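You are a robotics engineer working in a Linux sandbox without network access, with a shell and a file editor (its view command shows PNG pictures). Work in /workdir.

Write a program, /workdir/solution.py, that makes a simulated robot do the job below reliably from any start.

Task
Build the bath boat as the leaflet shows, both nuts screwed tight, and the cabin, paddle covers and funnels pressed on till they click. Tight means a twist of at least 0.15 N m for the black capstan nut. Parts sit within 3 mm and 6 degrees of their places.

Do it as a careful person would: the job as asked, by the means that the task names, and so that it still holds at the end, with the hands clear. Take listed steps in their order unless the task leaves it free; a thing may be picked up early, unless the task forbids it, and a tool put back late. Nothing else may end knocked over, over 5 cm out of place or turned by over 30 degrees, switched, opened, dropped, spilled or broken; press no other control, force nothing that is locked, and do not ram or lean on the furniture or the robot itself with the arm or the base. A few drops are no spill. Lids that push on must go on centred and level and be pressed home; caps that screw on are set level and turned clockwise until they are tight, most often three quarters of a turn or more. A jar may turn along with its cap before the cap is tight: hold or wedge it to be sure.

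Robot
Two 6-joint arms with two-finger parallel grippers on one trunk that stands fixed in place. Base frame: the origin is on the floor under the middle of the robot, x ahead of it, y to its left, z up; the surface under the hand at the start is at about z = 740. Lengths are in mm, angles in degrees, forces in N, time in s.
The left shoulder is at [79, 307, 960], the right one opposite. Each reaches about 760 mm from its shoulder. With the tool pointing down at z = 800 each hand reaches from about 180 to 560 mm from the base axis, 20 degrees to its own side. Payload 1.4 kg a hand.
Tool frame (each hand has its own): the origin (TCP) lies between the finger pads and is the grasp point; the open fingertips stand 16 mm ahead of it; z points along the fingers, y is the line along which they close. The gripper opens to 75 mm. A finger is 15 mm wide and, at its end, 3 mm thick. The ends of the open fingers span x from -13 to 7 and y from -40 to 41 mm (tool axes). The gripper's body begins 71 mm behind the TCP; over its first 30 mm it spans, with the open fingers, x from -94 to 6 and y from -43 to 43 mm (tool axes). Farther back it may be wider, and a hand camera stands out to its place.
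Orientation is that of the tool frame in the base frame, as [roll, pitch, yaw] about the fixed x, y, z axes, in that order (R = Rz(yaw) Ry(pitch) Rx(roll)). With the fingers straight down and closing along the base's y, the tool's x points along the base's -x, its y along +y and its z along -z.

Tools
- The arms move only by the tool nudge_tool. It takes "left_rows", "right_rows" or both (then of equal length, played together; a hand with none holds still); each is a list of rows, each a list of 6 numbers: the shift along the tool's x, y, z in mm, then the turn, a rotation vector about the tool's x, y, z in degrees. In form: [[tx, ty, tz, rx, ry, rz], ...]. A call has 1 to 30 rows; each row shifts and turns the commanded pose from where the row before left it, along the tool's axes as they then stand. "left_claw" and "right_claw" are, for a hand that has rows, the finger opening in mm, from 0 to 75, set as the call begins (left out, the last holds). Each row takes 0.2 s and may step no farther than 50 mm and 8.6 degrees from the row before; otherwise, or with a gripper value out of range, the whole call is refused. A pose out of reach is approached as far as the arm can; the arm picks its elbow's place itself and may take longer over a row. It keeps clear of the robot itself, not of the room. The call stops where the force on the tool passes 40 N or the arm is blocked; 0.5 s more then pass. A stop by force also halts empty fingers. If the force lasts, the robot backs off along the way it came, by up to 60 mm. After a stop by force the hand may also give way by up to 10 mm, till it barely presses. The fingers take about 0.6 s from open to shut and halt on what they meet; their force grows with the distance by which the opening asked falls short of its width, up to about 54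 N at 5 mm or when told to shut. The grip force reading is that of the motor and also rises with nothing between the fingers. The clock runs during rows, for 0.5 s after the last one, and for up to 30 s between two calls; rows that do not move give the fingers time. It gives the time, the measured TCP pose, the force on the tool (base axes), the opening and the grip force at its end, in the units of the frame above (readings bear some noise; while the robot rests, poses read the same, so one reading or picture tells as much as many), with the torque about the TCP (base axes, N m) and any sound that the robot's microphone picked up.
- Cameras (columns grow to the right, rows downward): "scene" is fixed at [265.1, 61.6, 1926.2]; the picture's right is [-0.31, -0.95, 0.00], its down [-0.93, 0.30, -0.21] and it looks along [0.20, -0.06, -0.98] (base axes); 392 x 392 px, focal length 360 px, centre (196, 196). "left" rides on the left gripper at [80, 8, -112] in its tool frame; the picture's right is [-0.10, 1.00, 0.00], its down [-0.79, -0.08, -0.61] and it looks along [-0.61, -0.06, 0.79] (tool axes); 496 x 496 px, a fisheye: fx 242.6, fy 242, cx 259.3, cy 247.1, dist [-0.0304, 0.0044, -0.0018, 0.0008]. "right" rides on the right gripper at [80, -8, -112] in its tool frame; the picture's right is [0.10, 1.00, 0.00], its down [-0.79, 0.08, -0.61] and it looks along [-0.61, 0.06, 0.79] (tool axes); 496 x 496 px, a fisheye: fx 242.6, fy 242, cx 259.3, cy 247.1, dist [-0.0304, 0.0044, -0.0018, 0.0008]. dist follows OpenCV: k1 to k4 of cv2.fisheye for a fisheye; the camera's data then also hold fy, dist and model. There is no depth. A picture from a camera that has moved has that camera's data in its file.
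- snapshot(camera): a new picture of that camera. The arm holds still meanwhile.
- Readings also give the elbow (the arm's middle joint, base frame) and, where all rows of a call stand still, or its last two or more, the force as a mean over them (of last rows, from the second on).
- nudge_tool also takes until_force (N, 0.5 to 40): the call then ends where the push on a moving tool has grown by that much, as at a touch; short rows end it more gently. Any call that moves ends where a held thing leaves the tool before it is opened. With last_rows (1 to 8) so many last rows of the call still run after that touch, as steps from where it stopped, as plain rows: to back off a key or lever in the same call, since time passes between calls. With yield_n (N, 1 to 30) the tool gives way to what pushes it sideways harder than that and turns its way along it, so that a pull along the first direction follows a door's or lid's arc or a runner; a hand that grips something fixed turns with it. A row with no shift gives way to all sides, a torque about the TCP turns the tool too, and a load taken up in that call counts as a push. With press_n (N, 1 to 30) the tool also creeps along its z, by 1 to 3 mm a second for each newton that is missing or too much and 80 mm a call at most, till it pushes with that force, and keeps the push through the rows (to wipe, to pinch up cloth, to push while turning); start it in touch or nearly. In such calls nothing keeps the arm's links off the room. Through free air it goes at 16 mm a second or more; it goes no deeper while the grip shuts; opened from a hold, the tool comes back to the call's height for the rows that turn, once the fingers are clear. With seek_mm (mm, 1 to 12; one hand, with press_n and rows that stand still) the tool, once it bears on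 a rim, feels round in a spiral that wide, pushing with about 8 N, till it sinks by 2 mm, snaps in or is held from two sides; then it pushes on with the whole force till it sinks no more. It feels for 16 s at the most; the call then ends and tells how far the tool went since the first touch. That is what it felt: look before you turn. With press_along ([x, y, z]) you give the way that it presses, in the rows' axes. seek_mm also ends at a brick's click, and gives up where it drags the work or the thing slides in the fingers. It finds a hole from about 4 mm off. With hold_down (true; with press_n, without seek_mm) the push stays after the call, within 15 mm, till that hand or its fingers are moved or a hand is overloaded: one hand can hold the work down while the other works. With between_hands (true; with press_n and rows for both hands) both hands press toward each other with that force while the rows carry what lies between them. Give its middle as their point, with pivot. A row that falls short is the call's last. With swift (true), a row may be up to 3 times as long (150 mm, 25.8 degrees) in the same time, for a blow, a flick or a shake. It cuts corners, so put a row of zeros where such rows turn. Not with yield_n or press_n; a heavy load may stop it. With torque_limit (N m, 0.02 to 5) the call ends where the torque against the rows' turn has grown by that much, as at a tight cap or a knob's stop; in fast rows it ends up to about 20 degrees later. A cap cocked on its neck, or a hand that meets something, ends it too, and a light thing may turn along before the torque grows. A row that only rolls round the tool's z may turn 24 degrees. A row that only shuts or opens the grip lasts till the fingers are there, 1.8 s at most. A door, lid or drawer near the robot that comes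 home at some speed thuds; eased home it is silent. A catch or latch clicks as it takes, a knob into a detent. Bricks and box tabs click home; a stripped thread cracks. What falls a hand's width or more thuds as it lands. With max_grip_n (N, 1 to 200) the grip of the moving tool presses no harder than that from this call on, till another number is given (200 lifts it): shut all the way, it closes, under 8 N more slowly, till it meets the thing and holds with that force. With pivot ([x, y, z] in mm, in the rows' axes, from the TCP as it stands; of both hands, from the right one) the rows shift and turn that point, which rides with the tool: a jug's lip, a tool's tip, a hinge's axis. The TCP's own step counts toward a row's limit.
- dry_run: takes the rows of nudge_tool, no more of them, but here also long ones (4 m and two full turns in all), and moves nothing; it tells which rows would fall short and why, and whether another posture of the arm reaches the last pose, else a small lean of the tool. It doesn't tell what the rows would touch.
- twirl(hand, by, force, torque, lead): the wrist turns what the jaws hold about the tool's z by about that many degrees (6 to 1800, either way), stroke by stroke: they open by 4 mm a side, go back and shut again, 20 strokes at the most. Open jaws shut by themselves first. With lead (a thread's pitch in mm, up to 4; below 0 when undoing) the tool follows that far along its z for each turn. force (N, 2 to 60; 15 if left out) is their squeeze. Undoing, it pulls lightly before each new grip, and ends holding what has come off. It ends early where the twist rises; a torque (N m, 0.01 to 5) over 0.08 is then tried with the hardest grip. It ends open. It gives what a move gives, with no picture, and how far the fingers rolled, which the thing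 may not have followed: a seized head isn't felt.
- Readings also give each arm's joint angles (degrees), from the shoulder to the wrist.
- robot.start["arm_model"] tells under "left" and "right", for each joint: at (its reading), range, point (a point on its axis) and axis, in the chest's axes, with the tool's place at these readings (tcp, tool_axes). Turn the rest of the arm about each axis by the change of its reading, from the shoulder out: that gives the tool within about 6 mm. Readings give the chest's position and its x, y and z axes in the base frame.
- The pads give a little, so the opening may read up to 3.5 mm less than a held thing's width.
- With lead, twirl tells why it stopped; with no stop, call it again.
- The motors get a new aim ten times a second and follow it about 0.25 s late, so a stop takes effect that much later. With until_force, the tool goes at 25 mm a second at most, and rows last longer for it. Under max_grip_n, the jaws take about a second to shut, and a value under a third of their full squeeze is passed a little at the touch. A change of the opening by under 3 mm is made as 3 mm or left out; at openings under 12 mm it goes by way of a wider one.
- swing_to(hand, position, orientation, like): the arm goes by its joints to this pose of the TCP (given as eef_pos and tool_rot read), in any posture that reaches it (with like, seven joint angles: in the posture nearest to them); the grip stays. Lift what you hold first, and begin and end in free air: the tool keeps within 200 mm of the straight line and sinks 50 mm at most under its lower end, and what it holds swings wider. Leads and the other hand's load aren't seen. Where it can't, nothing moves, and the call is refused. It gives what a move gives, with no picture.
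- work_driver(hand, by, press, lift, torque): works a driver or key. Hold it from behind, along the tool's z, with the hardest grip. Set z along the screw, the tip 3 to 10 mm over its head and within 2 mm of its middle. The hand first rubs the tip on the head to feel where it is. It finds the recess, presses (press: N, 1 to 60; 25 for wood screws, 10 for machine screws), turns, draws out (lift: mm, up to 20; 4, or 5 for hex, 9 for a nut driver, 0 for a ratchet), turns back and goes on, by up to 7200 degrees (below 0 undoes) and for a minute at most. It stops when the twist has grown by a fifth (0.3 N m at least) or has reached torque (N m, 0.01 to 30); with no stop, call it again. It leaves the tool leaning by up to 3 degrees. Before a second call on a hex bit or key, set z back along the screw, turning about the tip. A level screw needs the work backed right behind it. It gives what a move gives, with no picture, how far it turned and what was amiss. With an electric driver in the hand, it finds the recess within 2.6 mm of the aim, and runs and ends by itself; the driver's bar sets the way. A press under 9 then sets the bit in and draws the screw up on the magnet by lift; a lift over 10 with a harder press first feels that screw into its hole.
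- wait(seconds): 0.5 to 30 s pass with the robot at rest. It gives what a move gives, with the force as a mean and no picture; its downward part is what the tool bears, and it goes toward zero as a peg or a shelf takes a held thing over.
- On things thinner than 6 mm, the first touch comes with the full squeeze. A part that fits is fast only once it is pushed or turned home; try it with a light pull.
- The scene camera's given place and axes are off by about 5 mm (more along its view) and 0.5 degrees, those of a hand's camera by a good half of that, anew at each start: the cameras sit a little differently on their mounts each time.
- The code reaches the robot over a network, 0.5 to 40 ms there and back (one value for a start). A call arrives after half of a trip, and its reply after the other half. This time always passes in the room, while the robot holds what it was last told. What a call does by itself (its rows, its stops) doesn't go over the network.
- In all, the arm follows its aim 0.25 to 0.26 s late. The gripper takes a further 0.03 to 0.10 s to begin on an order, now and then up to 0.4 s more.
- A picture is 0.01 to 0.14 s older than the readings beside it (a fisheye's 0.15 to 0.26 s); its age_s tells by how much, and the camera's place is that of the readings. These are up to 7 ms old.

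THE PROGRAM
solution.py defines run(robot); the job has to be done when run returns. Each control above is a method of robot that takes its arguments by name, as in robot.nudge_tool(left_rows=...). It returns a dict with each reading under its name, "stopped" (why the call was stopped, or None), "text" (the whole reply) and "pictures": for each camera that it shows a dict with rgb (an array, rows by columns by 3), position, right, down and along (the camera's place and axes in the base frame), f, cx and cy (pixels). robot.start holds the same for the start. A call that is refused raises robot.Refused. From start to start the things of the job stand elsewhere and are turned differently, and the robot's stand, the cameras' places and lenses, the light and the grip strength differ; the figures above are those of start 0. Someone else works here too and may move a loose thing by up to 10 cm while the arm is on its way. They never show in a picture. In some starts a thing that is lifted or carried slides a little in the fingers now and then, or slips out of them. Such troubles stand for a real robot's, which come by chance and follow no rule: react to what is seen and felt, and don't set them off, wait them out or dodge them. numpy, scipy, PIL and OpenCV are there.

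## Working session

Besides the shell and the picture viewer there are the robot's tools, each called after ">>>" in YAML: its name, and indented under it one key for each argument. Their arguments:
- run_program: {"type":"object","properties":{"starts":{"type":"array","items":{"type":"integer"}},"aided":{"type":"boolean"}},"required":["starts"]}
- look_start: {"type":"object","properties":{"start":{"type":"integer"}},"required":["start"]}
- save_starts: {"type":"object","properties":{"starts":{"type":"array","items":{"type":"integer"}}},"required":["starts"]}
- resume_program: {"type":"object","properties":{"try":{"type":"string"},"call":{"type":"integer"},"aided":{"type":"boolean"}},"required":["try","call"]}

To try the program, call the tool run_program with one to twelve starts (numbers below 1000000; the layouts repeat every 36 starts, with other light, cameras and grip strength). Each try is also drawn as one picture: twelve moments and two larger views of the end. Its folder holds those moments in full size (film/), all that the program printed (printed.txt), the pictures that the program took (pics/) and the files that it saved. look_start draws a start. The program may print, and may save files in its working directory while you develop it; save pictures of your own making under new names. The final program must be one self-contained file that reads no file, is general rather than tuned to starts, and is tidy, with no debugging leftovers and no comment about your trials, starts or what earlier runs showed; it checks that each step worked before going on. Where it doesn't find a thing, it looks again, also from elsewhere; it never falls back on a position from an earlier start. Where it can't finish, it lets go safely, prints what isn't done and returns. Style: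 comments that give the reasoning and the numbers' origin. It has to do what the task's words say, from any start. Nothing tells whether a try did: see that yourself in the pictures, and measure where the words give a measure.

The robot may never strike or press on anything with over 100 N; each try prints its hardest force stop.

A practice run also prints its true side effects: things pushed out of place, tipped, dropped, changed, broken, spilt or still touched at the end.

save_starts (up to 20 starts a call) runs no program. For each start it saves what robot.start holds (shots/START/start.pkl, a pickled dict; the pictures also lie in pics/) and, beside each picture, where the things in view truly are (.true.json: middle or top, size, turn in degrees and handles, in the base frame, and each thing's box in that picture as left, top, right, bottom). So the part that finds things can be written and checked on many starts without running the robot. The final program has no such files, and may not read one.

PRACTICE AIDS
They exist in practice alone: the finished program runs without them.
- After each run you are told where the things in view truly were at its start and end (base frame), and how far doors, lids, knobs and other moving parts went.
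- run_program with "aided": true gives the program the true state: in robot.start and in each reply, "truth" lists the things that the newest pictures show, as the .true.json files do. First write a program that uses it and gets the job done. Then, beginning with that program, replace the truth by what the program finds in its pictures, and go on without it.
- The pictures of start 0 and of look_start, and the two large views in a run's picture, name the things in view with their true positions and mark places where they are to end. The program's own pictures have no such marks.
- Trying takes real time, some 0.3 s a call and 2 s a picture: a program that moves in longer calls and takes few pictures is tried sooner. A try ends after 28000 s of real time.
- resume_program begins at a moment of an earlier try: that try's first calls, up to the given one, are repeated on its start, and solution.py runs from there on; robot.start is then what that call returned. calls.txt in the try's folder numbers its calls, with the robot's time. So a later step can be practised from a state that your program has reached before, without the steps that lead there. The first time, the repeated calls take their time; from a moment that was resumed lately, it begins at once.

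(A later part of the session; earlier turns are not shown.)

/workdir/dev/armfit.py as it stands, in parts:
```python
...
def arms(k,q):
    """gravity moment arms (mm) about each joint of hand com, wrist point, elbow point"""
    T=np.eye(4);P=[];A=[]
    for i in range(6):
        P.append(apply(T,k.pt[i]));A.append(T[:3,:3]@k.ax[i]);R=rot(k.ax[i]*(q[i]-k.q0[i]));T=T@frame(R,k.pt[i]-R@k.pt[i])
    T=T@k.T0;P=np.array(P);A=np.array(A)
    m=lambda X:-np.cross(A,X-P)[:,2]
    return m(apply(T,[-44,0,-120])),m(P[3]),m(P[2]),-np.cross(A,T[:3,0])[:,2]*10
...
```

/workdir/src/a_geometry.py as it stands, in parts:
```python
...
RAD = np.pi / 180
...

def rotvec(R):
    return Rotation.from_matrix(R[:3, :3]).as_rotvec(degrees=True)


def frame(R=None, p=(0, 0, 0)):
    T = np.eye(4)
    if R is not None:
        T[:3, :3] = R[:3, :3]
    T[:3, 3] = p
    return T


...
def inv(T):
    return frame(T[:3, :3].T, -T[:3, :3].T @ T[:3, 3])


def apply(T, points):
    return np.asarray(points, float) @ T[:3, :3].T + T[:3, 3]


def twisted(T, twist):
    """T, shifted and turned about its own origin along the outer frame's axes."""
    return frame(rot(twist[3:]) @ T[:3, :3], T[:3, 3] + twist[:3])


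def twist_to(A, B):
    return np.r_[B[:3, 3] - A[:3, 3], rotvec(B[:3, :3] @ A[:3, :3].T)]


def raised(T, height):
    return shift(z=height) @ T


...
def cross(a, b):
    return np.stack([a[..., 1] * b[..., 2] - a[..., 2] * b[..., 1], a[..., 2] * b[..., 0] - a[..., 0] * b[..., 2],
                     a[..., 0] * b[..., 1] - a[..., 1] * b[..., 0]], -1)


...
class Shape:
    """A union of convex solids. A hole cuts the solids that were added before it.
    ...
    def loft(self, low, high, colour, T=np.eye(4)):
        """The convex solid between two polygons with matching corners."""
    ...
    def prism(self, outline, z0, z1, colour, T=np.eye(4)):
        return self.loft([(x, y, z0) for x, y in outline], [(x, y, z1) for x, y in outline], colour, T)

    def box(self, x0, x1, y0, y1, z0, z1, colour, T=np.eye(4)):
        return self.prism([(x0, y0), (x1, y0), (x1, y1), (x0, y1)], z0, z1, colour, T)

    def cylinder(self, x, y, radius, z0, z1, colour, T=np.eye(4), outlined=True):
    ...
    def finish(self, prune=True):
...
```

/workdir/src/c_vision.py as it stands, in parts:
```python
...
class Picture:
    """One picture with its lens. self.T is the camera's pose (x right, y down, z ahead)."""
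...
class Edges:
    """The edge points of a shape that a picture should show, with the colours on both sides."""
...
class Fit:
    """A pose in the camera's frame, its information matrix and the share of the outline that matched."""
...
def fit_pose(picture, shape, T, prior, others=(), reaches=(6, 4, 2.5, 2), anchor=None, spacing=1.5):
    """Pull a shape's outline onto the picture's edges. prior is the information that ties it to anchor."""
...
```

```bash
cd /workdir
python - <<'E'
s=open('src/a_geometry.py').read()
s=s.replace('''def rotvec(R):''','''def about(axis, angle):
    """Rotation matrices about axis 0, 1 or 2 for any array of angles."""
    R = np.zeros(np.shape(angle) + (3, 3))
    i, j = (axis + 1) % 3, (axis + 2) % 3
    R[..., axis, axis] = 1
    R[..., i, i] = R[..., j, j] = np.cos(np.multiply(angle, RAD))
    R[..., j, i] = np.sin(np.multiply(angle, RAD))
    R[..., i, j] = -R[..., j, i]
    return R


def rotvec(R):''')
s=s.replace('''    T = np.eye(4)
    if R is not None:
        T[:3, :3] = R[:3, :3]
    T[:3, 3] = p
    return T
''','''    R = np.eye(3) if R is None else R[..., :3, :3]
    T = np.zeros(np.broadcast_shapes(R.shape[:-2], np.shape(p)[:-1]) + (4, 4))
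    T[..., :3, :3], T[..., :3, 3], T[..., 3, 3] = R, p, 1
    return T
''')
s=s.replace('''    return np.asarray(points, float) @ T[:3, :3].T + T[:3, 3]
''','''    """Points moved by a pose, or by each of a stack of poses."""
    return np.asarray(points, float) @ np.swapaxes(T[..., :3, :3], -1, -2) + (T[:3, 3] if T.ndim == 2 else T[:, None, :3, 3])
''')
s=s.replace('''def raised(T, height):''','''def lever(offset):
    """Maps a body's twist about one point to its twist about the point that lies offset from it."""
    G = np.eye(6)
    G[:3, 3:] = np.cross(np.eye(3), offset).T * RAD
    return G


def both(R):
    """Turns both halves of a twist into other axes."""
    return np.kron(np.eye(2), R[:3, :3])


def raised(T, height):''')
open('src/a_geometry.py','w').write(s)
E
cat > src/d_arm.py <<'E'
from a_geometry import *

# ----------------------------------------------------------------------- arm
# Link lengths and joint ranges are those of robot.start["arm_model"]. The joints are yaw, shoulder,
# elbow, wrist pitch, wrist yaw and roll, with the right arm's signs for both arms.

UPPER_ARM, FOREARM, CRANK, WRIST = 264.0, 252.2, 13.76, 74.0
WRIST_TO_TCP = np.array([44.0, 0.0, 166.0])
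DOWN = np.diag([-1.0, 1.0, -1.0])
# Inside the ranges by some degrees; the elbow also keeps off straight, and off folding the hand onto the arm.
LOWEST, HIGHEST = np.array([-100, -40, 22, -85, 8, -115]), np.array([100, 112, 148, 85, 172, 115])
STIFFNESS = np.array([1.4, 1.4, 1.4, 0.175, 0.175, 0.175])   # N m per degree: the readings while pressing
YAW_PLAY = 0.17   # degrees by which the arm trails its yaw motor, as the hand's camera shows
PARKED = np.array([0.0, -8, 95, 80, 90, 0])


class Setback(Exception):
    """A step didn't come out as planned; the caller looks again and starts it anew."""


class Arm:
    """One arm. Joint readings are called q; pose() and the moves use true poses, by way of the calibration."""

    def __init__(self, robot, side):
        self.robot, self.side, self.sign = robot, side, 1 if side == 'left' else -1
        model, chest = robot.start['arm_model'][side], np.array(robot.start['chest position'])
        self.shoulder = chest + [model['point'][0][0], model['point'][0][1], model['point'][1][2]]
        # Six joint offsets, then the sag of the links in degrees per 100 mm of lever; the World refines them.
        self.calibration = np.array([0, 0, 0, 0, 0, 0, 0.1, 0.3, 0.4, 0.8, 1.2])
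        self.wobble = np.zeros(6)   # what the calibration leaves unexplained at the present pose
        self.lag = np.array([[0.3, 0.7, 0.5, 0.55, 0.45, 0.3]] * 2)   # friction's dead band, backward and forward
        self.play, self.travelled, self.held, self.heard = 0.0, 0.0, None, ''
        self.q = self.inverse(self.read_pose(robot.start))
        self.read(robot.start)
        self.command = self.q
        picture = robot.start['pictures'][side]
        axes = Rotation.from_matrix(np.c_[picture['right'], picture['down'], picture['along']]).as_matrix()
        self.mount = inv(self.read_pose(robot.start)) @ frame(axes, picture['position'])

    # ---- kinematics

    def chain(self, q):
        """The tool's pose, and a point on and the direction of each joint's axis."""
        Z, pitch = about(2, q[..., 0]), q[..., 1] + q[..., 2] + q[..., 3]
        points = [self.shoulder + 0 * Z[..., 0], self.shoulder + 20 * Z[..., 0]]
        for length, angle in ((UPPER_ARM, q[..., 1]), (FOREARM, q[..., 1] + q[..., 2] - CRANK), (WRIST, pitch)):
            points.append(points[-1] + length * (Z @ about(1, angle))[..., 2])
        wrist = Z @ about(1, pitch)
        R = wrist @ about(0, q[..., 4] - 90) @ about(2, q[..., 5])
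        axes = [Z[..., 2], Z[..., 1], Z[..., 1], Z[..., 1], wrist[..., 0], R[..., 2]]
        return frame(R, points[-1] + R @ WRIST_TO_TCP), np.stack(points + points[-1:], -2), np.stack(axes, -2)

    def forward(self, q):
        return self.chain(q)[0]

    def inverse(self, T):
        """Joints for a pose or a stack of poses. Out of reach, the elbow comes out straight."""
        R = T[..., :3, :3]
        W = T[..., :3, 3] - R @ WRIST_TO_TCP - self.shoulder
        yaw = np.arctan2(W[..., 1], W[..., 0]) / RAD
        R = about(2, -yaw) @ R
        pitch = np.arctan2(R[..., 0, 2], R[..., 2, 2]) % (2 * np.pi)
        out, up = np.hypot(W[..., 0], W[..., 1]) - 20 - WRIST * np.sin(pitch), W[..., 2] - WRIST * np.cos(pitch)
        bend = np.arccos(np.clip((out ** 2 + up ** 2 - UPPER_ARM ** 2 - FOREARM ** 2) / (2 * UPPER_ARM * FOREARM), -1, 1))
        shoulder = (np.arctan2(out, up) - np.arctan2(FOREARM * np.sin(bend), UPPER_ARM + FOREARM * np.cos(bend))) / RAD
        elbow = bend / RAD + CRANK
        return np.stack([yaw, shoulder, elbow, pitch / RAD - shoulder - elbow, 90 - np.arcsin(R[..., 1, 2].clip(-1, 1)) / RAD,
                         np.arctan2(R[..., 1, 0], R[..., 1, 1]) / RAD], -1)

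    def jacobian(self, q, point=None):
        """The twist of the TCP (or of a point that rides with the tool) per degree of each joint."""
        T, points, axes = self.chain(q)
        return np.vstack([cross(axes, (T[:3, 3] if point is None else point) - points).T * RAD, axes.T])

    def error_terms(self, q):
        """The matrix that turns the calibration into true minus read joint angles."""
        T, points, axes = self.chain(q)
        hand = T[..., :3, 3] - T[..., :3, :3] @ [44.0, 0, 120]
        moments = -cross(axes, hand[..., None, :] - points)[..., 2] / 100
        terms = np.zeros(q.shape + (11,))
        terms[..., :6] = np.eye(6)
        terms[..., 1, 7] = UPPER_ARM * np.sin(q[..., 1] * RAD) / 100
        for joint, column in ((1, 6), (2, 8), (3, 9), (4, 10)):
            terms[..., joint, column] = moments[..., joint]
        return terms

    def true_joints(self, q):
        return q + self.error_terms(q) @ self.calibration

    def joints_for(self, T):
        """The readings at which the tool truly is at T."""
        true = self.inverse(T)
        q = true - self.error_terms(true) @ self.calibration
        return true - self.error_terms(q) @ self.calibration

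    @staticmethod
    def margin(q):
        return np.minimum(q - LOWEST, HIGHEST - q).min(-1)

    def pose(self):
        return twisted(self.forward(self.true_joints(self.q) + self.play * np.eye(6)[0]), self.wobble)

    # ---- calls

    def read_pose(self, reply):
        return frame(Rotation.from_euler('xyz', reply[self.side + '_tool_rot'], degrees=True).as_matrix(),
                     reply[self.side + '_eef_pos'])

    def read(self, reply):
        q = self.inverse(self.read_pose(reply))
        self.play = np.clip(self.play - (q - self.q)[0], -YAW_PLAY, YAW_PLAY)
        self.travelled += np.abs(q - self.q).max()
        self.q, self.opening, self.reply = q, reply[self.side + '_grip_width'], reply
        self.force = np.array(reply.get(self.side + '_mean force', reply[self.side + '_force']))

    def swing(self, q):
        """Go by the joints. This sets the commanded pose outright, so it also brings my copy of it in step."""
        T = self.forward(q)
        self.read(self.robot.swing_to(hand=self.side, position=T[:3, 3].tolist(),
                                      orientation=Rotation.from_matrix(T[:3, :3]).as_euler('xyz', degrees=True).tolist()))
        self.command = self.q if self.reply['stopped'] else q

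    def follow(self, path, claw=None, speed=1.0, **options):
        """Lead the command through a list of joint angles. Raises Setback if the robot cuts the call short."""
        steps = [self.command]
        for q in path:
            a, n = steps[-1], 1
            while True:
                part = a + (q - a) * np.linspace(0, 1, n + 1)[:, None]
                T = self.forward(part)
                far = np.linalg.norm(np.diff(T[:, :3, 3], axis=0), axis=1).max() / 48
                turned = np.arccos(np.clip(((T[1:, :3, :3] * T[:-1, :3, :3]).sum((1, 2)).min() - 1) / 2, -1, 1)) / RAD / 8.3
                if max(far, turned) <= speed:
                    break
                n = max(n + 1, int(n * max(far, turned) / speed))
            steps += list(part[1:])
        T = self.forward(np.array(steps))
        rows = [np.r_[D[:3, 3], rotvec(D)].tolist() for D in (inv(a) @ b for a, b in zip(T, T[1:]))]
        if claw is not None:
            options[self.side + '_claw'] = float(np.clip(claw, 0, 75))
        for i in range(0, len(rows), 30):
            self.read(self.robot.nudge_tool(**{self.side + '_rows': rows[i:i + 30]}, **options))
            self.command = steps[min(i + 30, len(rows))]
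            if self.reply['stopped']:
                self.command = self.q
                raise Setback(self.reply['stopped'])
            if 'as far as the arm can' in self.reply['text']:
                self.swing(self.q)
                raise Setback('the arm fell short')
        lead = self.command - self.q
        if np.abs(np.array(steps)[:, 0] - self.q[0]).max() > 2:   # after a long way the last direction decides
            self.play = -YAW_PLAY * np.clip(lead[0] / 0.15, -1, 1)

    def grip(self, opening, **options):
        self.follow([self.command], claw=opening, **options)

    # ---- moves

    def aim(self, T):
        """Like joints_for, but allowing for the wobble and the yaw's play: for goals close by."""
        q = self.joints_for(twisted(T, -self.wobble))
        way = q[0] - self.q[0] - self.play
        q[0] -= self.play if abs(way) < 0.04 else -YAW_PLAY * np.sign(way)
        return q

    def step_to(self, T, point=None, slack=0.15, learn=True, **options):
        """One straight move. Each joint that has to move is led by its dead band; the others are left alone."""
        here = self.pose()
        twist = twist_to(here, T)
        n = int(max(np.linalg.norm(twist[:3]) / 12, np.linalg.norm(twist[3:]) / 4)) + 1
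        path = [self.aim(twisted(here, twist * (i + 1) / n)) for i in range(n)]
        if self.margin(np.array(path)).min() < -3:
            raise Setback('out of reach')
        worth = np.maximum(np.linalg.norm(self.jacobian(self.q, point)[:3], axis=0), 1.5)   # mm per degree
        start, before, lead, commands = self.q, self.q, self.command - self.q, []
        for q in path:
            moves = np.abs(q - before) * worth > slack
            lead = np.where(moves, np.where(q > before, self.lag[1], -self.lag[0]), lead)
            before = np.where(moves, q, before)
            commands.append(before + lead)
        self.follow(commands + commands[-1:], **options)
        if learn:   # a joint that was told to move ends at the edge of its dead band
            for j in np.flatnonzero(before != start):
                way = int(lead[j] > 0)
                seen = (self.command - self.q)[j] * np.sign(lead[j])
                self.lag[way, j] = np.clip(0.25 * self.lag[way, j] + 0.75 * seen, 0.1, 1.5)

    def settle(self, T, tolerance=1.0, point=(0, 0, 10), turn_tolerance=1.0, tries=5):
        """Bring the tool to T, judged at a point given in the tool's frame."""
        goal = apply(T, point)
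        for _ in range(tries):
            here = self.pose()
            miss = apply(here, point) - goal
            if (np.linalg.norm(miss * [1, 1, 0.6]) < tolerance
                    and np.linalg.norm(twist_to(here, T)[3:]) < turn_tolerance):
                return
            self.step_to(T, goal, slack=0.4 * tolerance)
E
cat > src/b_parts.py <<'E'
from a_geometry import *

# --------------------------------------------------------------------- parts
# All dimensions were measured in close-up pictures. Each part has its origin in the middle of
# its underside (the wheels: on their axle), with x towards the bow and z up as in the finished boat.

PLAN = [(-150, 37), (85, 37), (115, 28), (137.4, 13.8), (150, 0), (137.4, -13.8), (115, -28), (85, -37), (-150, -37)]
INSIDE = [(-146, 33), (84.4, 33), (113.3, 24.3), (134.8, 10.7), (144.6, 0), (134.8, -10.7), (113.3, -24.3), (84.4, -33),
          (-146, -33)]
RIM, DECK, CABIN, ROOF = 38.4, 4.5, 35.0, 4.6   # heights
POSTS, PEGS = (-86.0, 74.0), (-31.0, -3.0)      # x of the hull's threaded posts and of the cabin's pegs


def hull_shape():
    s = Shape(1.5).prism(PLAN, 0, RIM, BLUE).box(-184, -150, -6.7, 6.7, 26, RIM, BLUE).prism(INSIDE, 3.2, RIM, None)
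    s.box(-178, -154, -2.5, 2.5, 26, RIM, None).box(-14, -6, 33, 37, 26.2, RIM, None).box(-14, -6, -37, -33, 26.2, RIM, None)
    s.box(2.7, 60, -12.7, 12.7, 3.2, 8.6, BLUE).box(5.5, 57.2, -9.9, 9.9, 3.2, 8.6, None)
    for x in POSTS:
        s.cylinder(x, 0, 6.8, 3.2, 37.8, BLUE).cylinder(x, 0, 3.6, 37.8, 59.2, BLUE)
    return s.finish()


def deck_shape():
    s = Shape(1.5).prism(PLAN, 0, DECK, BROWN).box(-47, 37, -15, 15, DECK, 17, BROWN).cylinder(-127, 0, 5.2, DECK, 19.3, BROWN)
    s.cylinder(112, 0, 7.3, DECK, 18.5, BROWN).cylinder(112, 0, 4.1, DECK, 18.5, None)
    for x, y, post in ((-25.2, 29.3, POSTS[0]), (4.8, 29.3, POSTS[1])):
        s.cylinder(x, y, 2.6, DECK, 13.1, BROWN).cylinder(x, -y, 2.6, DECK, 13.1, BROWN).cylinder(post, 0, 4.3, 0, DECK, None)
    return s.finish()


def hand_shapes(opening):
    """The fingers, and the gripper's body as far as it hides things from the camera."""
    fingers = Shape(1.5)
    sections = ((16, -5.9, 6.3, 2.7), (-11, -25.9, 6.6, 7.3), (-45.8, -46, 6.7, 21.5), (-57, -65, 9.5, 22.4))
    for side in (1, -1):
        rings = [[(x, side * (opening / 2 + y), z) for x, y in ((back, 0), (front, 0), (front, thick), (back, thick))]
                 for z, back, front, thick in sections]
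        for low, high in zip(rings, rings[1:]):
            fingers.loft(low, high, HAND)
    return fingers.finish()


HAND_BODY = Shape(20).box(-94, 9, -62, 62, -240, -54, HAND).finish()
E
cat > src/e_world.py <<'E'
from b_parts import *
from c_vision import *
from d_arm import *

# --------------------------------------------------------------------- world


class Thing:
    """A body with a pose: in the base frame, or in the tool's frame while an arm holds it."""

    def __init__(self, name, shape):
        self.name, self.shape = name, shape
        self.T, self.holder, self.states = None, None, None

    def pose(self):
        return self.holder.pose() @ self.T if self.holder else self.T


class World:
    """A Kalman filter over the arms' calibration and the poses of all things.

    Every outline that is fitted in a picture refines the thing's pose and the arm's calibration
    together. The state is kept in the arms and things themselves; here lives its covariance.
    """

    WOBBLE = np.array([0.6, 0.6, 0.6, 0.15, 0.15, 0.15])     # what the arm model leaves over
    FIT_ERROR = np.array([0.15, 0.15, 0.4, 0.35, 0.35, 0.2])  # what blur and shading do to a fit, camera axes

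    def __init__(self, robot, things):
        self.robot, self.things = robot, things
        self.arms = [Arm(robot, side) for side in ('left', 'right')]
        spread = []
        for arm in self.arms:   # per arm: calibration (11), camera mount (6), wobble (6)
            arm.states = len(spread) + np.arange(23)
            spread += [1.5, 1.5, 1.5, 2.5, 2.5, 3.5, 0.2, 0.3, 0.3, 0.4, 0.5, 2.5, 2.5, 2.5, 0.2, 0.2, 0.2, *self.WOBBLE]
        for thing in things:
            thing.states = len(spread) + np.arange(6)
            spread += [0.0] * 6
        self.P = np.diag(np.square(spread))
        self.fingers = {}

    # ---- bookkeeping

    def place(self, thing, T, spread, holder=None):
        """Set a thing's pose afresh, with the spread of its twist."""
        thing.T, thing.holder = T, holder
        self.P[thing.states] = self.P[:, thing.states] = 0
        self.loosen(thing, spread)

    def loosen(self, thing, spread):
        self.P[thing.states, thing.states] += np.square(spread)

    def tie(self, thing, base, T, spread):
        """Set a thing's pose to one that shares the errors of the thing it sits on."""
        thing.T, thing.holder = T, None
        G = lever(T[:3, 3] - base.T[:3, 3])
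        self.P[thing.states] = G @ self.P[base.states]
        self.P[:, thing.states] = self.P[:, base.states] @ G.T
        self.loosen(thing, spread)

    def jostle(self, things, mm, degrees):
        """Allow for these things having slid on the table as one."""
        G = np.zeros((len(self.P), 6))
        for thing in things:
            G[thing.states] = lever(thing.T[:3, 3] - things[0].T[:3, 3]) * [mm, mm, 0, 0, 0, degrees]
        self.P += G @ G.T

    def correct(self, change):
        for arm in self.arms:
            arm.calibration = arm.calibration + change[arm.states[:11]]
            arm.mount = twisted(arm.mount, change[arm.states[11:17]])
            arm.wobble = arm.wobble + change[arm.states[17:]]
        for thing in self.things:
            if thing.T is not None:
                thing.T = twisted(thing.T, change[thing.states])

    # ---- seeing

    def look(self, arm):
        picture = Picture(self.robot.snapshot(camera=arm.side)['pictures'][arm.side])
        # The wobble is renewed over some five degrees of joint travel.
        kept, states = min(np.exp(-arm.travelled / 5), 0.95), arm.states[17:]
        arm.wobble, arm.travelled = arm.wobble * kept, 0.0
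        self.P[states] *= kept
        self.P[:, states] *= kept
        self.P[states, states] += (1 - kept ** 2) * self.WOBBLE ** 2
        opening = round(arm.opening)
        if opening not in self.fingers:
            self.fingers[opening] = hand_shapes(opening)
        picture.arm, picture.fingers, picture.q, picture.play = arm, self.fingers[opening], arm.q, arm.play
        picture.T = arm.pose() @ arm.mount
        return picture

    def bodies(self, picture, without=None):
        """All that may hide something in a picture, with poses in the camera's frame."""
        tool, base = inv(picture.arm.mount), inv(picture.T)
        return [(picture.fingers, tool), (HAND_BODY, tool)] + [
            (thing.shape, base @ thing.pose()) for thing in self.things if thing.T is not None and thing is not without]

    def sensitivity(self, arm, thing, T):
        """How the pose T of a thing in the arm's camera changes with the state. No thing: the fingers."""
        H, tool, to_camera = np.zeros((6, len(self.P))), arm.pose(), inv(arm.mount)
        place = apply(arm.mount, T[:3, 3])
        H[:, arm.states[11:17]] = -both(to_camera) @ lever(place - arm.mount[:3, 3])
        if thing is not None and thing.holder is arm:
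            H[:, thing.states] = both(to_camera)
        elif thing is not None:
            H[:, thing.states] = both(to_camera @ inv(tool))
            H[:, arm.states[17:]] = -H[:, thing.states] @ lever(tool[:3, :3] @ place)
            H[:, arm.states[:11]] = H[:, arm.states[17:]] @ arm.jacobian(arm.q) @ arm.error_terms(arm.q)
        return H

    def observe(self, picture, thing=None, enough=0.5):
        """Fit a thing (or the fingers) in the newest picture and learn from it. Returns the fit, if it is good."""
        arm = picture.arm
        if thing is None:
            shape, T, others = picture.fingers, inv(arm.mount), [(HAND_BODY, inv(arm.mount))]
        else:
            shape, T, others = thing.shape, inv(picture.T) @ thing.pose(), self.bodies(picture, thing)
        H = self.sensitivity(arm, thing, T)
        S = H @ self.P @ H.T + np.diag(self.FIT_ERROR ** 2)
        fit = search_pose(picture, shape, T, S, others)
        self.last = fit
        if fit.score < enough or fit.length < 25:
            return None
        prior = np.linalg.inv(S)
        gain = self.P @ H.T @ prior
        self.correct(gain @ twist_to(T, fit.T))
        self.P -= gain @ (S - np.linalg.inv(prior + fit.information)) @ gain.T
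        self.P = (self.P + self.P.T) / 2
        picture.T = arm.pose() @ arm.mount
        return fit
E
cat >> src/c_vision.py <<'E'


def search_pose(picture, shape, T, covariance, others=()):
    """fit_pose, searching as widely as the covariance of the expected pose T calls for."""
    edges = Edges(picture, shape, T, others, 6)
    if len(edges.point) < 4:
        return Fit(T, np.zeros((6, 6)), 0.0, 0.0)
    reach = min(2.5 * np.sqrt(((edges.jacobian @ covariance) * edges.jacobian).sum(1).max()), 40)
    reaches = [r for r in (32, 20, 12, 7, 4.5) if r < 1.5 * reach] + [3, 2, 2]
    return fit_pose(picture, shape, T, np.linalg.inv(covariance), others, reaches)
E
```

```text
(no output)
```

```bash
cd /workdir && ls -la . src dev tmp runs | head -120 && wc -l src/*.py
```

```text
.:
total 44
drwxr-xr-x  9 agent agent 4096 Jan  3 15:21 .
drwxr-xr-x 22 root  root  4096 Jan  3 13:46 ..
drwxr-xr-x  3 agent agent 4096 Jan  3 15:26 dev
drwxr-xr-x  2 agent agent 4096 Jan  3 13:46 pics
drwxr-xr-x 15 agent agent 4096 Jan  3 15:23 runs
drwxr-xr-x 22 agent agent 4096 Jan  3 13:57 shots
-rw-r--r--  1 agent agent 1930 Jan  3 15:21 solution.py
drwxr-xr-x  3 agent agent 4096 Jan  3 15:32 src
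drwxr-xr-x  3 agent agent 4096 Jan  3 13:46 start0
drwxr-xr-x  2 agent agent 4096 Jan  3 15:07 tmp

dev:
total 108
drwxr-xr-x 3 agent agent 4096 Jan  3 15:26 .
drwxr-xr-x 9 agent agent 4096 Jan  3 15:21 ..
drwxr-xr-x 2 agent agent 4096 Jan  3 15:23 __pycache__
-rw-r--r-- 1 agent agent  814 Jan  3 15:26 an1.py
-rw-r--r-- 1 agent agent 2281 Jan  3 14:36 armfit.py
-rw-r--r-- 1 agent agent 1758 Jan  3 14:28 boot.py
-rw-r--r-- 1 agent agent 1156 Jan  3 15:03 cal1.py
-rw-r--r-- 1 agent agent  575 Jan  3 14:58 cal2.py
-rw-r--r-- 1 agent agent  650 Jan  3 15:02 cal3.py
-rw-r--r-- 1 agent agent 2060 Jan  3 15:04 cal4.py
-rw-r--r-- 1 agent agent  801 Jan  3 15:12 cal5.py
-rw-r--r-- 1 agent agent  610 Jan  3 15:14 cal6.py
-rw-r--r-- 1 agent agent  482 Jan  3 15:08 cal7.py
-rw-r--r-- 1 agent agent  743 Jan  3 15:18 cal8.py
-rw-r--r-- 1 agent agent 2740 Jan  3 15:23 kin.py
-rw-r--r-- 1 agent agent  778 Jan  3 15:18 lay.py
-rw-r--r-- 1 agent agent 1489 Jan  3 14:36 lens.py
-rw-r--r-- 1 agent agent 8955 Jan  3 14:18 lib.py
-rw-r--r-- 1 agent agent  882 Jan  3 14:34 m2.py
-rw-r--r-- 1 agent agent 2279 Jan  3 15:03 m3.py
-rw-r--r-- 1 agent agent 2727 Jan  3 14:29 measure.py
-rw-r--r-- 1 agent agent 4900 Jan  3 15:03 shapes_param.py
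-rw-r--r-- 1 agent agent  412 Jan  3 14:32 show.py
-rw-r--r-- 1 agent agent 1518 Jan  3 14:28 vis.py

runs:
total 60
drwxr-xr-x 15 agent agent 4096 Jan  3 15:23 .
drwxr-xr-x  9 agent agent 4096 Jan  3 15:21 ..
drwxr-xr-x  3 agent agent 4096 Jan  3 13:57 002_start1
drwxr-xr-x  4 agent agent 4096 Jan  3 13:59 003_start0
drwxr-xr-x  4 agent agent 4096 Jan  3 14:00 004_start0
drwxr-xr-x  4 agent agent 4096 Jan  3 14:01 005_start0
drwxr-xr-x  4 agent agent 4096 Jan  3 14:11 006_start2
drwxr-xr-x  4 agent agent 4096 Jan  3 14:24 007_start3
drwxr-xr-x  4 agent agent 4096 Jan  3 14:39 008_start10
drwxr-xr-x  4 agent agent 4096 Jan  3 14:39 008_start14
drwxr-xr-x  4 agent agent 4096 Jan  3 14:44 008_start2
drwxr-xr-x  4 agent agent 4096 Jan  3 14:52 009_start10
drwxr-xr-x  4 agent agent 4096 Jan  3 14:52 009_start2
drwxr-xr-x  4 agent agent 4096 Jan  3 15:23 010_start9
drwxr-xr-x  4 agent agent 4096 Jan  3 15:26 011_start9

src:
total 64
drwxr-xr-x 3 agent agent  4096 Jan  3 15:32 .
drwxr-xr-x 9 agent agent  4096 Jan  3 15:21 ..
drwxr-xr-x 2 agent agent  4096 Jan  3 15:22 __pycache__
-rw-r--r-- 1 agent agent 11481 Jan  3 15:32 a_geometry.py
-rw-r--r-- 1 agent agent  2304 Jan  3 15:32 b_parts.py
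-rw-r--r-- 1 agent agent 14150 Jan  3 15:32 c_vision.py
-rw-r--r-- 1 agent agent 10572 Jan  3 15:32 d_arm.py
-rw-r--r-- 1 agent agent  6002 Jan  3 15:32 e_world.py

tmp:
total 217700
drwxr-xr-x 2 agent agent      4096 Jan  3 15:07 .
drwxr-xr-x 9 agent agent      4096 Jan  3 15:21 ..
-rw-r--r-- 1 agent agent       340 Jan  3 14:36 arm_006_start2.pkl
-rw-r--r-- 1 agent agent       415 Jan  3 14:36 arm_007_start3.pkl
-rw-r--r-- 1 agent agent 107190129 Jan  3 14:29 boot.pkl
-rw-r--r-- 1 agent agent   1276092 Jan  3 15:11 cal1.pkl
-rw-r--r-- 1 agent agent   1276092 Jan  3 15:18 cal4.pkl
-rw-r--r-- 1 agent agent      3870 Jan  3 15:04 fing.pkl
-rw-r--r-- 1 agent agent   2747963 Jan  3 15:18 m.png
-rw-r--r-- 1 agent agent   3150170 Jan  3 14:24 m2.png
-rw-r--r-- 1 agent agent 107241366 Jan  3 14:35 meas.pkl
-rw-r--r-- 1 agent agent       323 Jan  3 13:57 mont.py
-rw-r--r-- 1 agent agent      2904 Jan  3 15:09 par.pkl
  261 src/a_geometry.py
   43 src/b_parts.py
  257 src/c_vision.py
  197 src/d_arm.py
  132 src/e_world.py
  890 total
```

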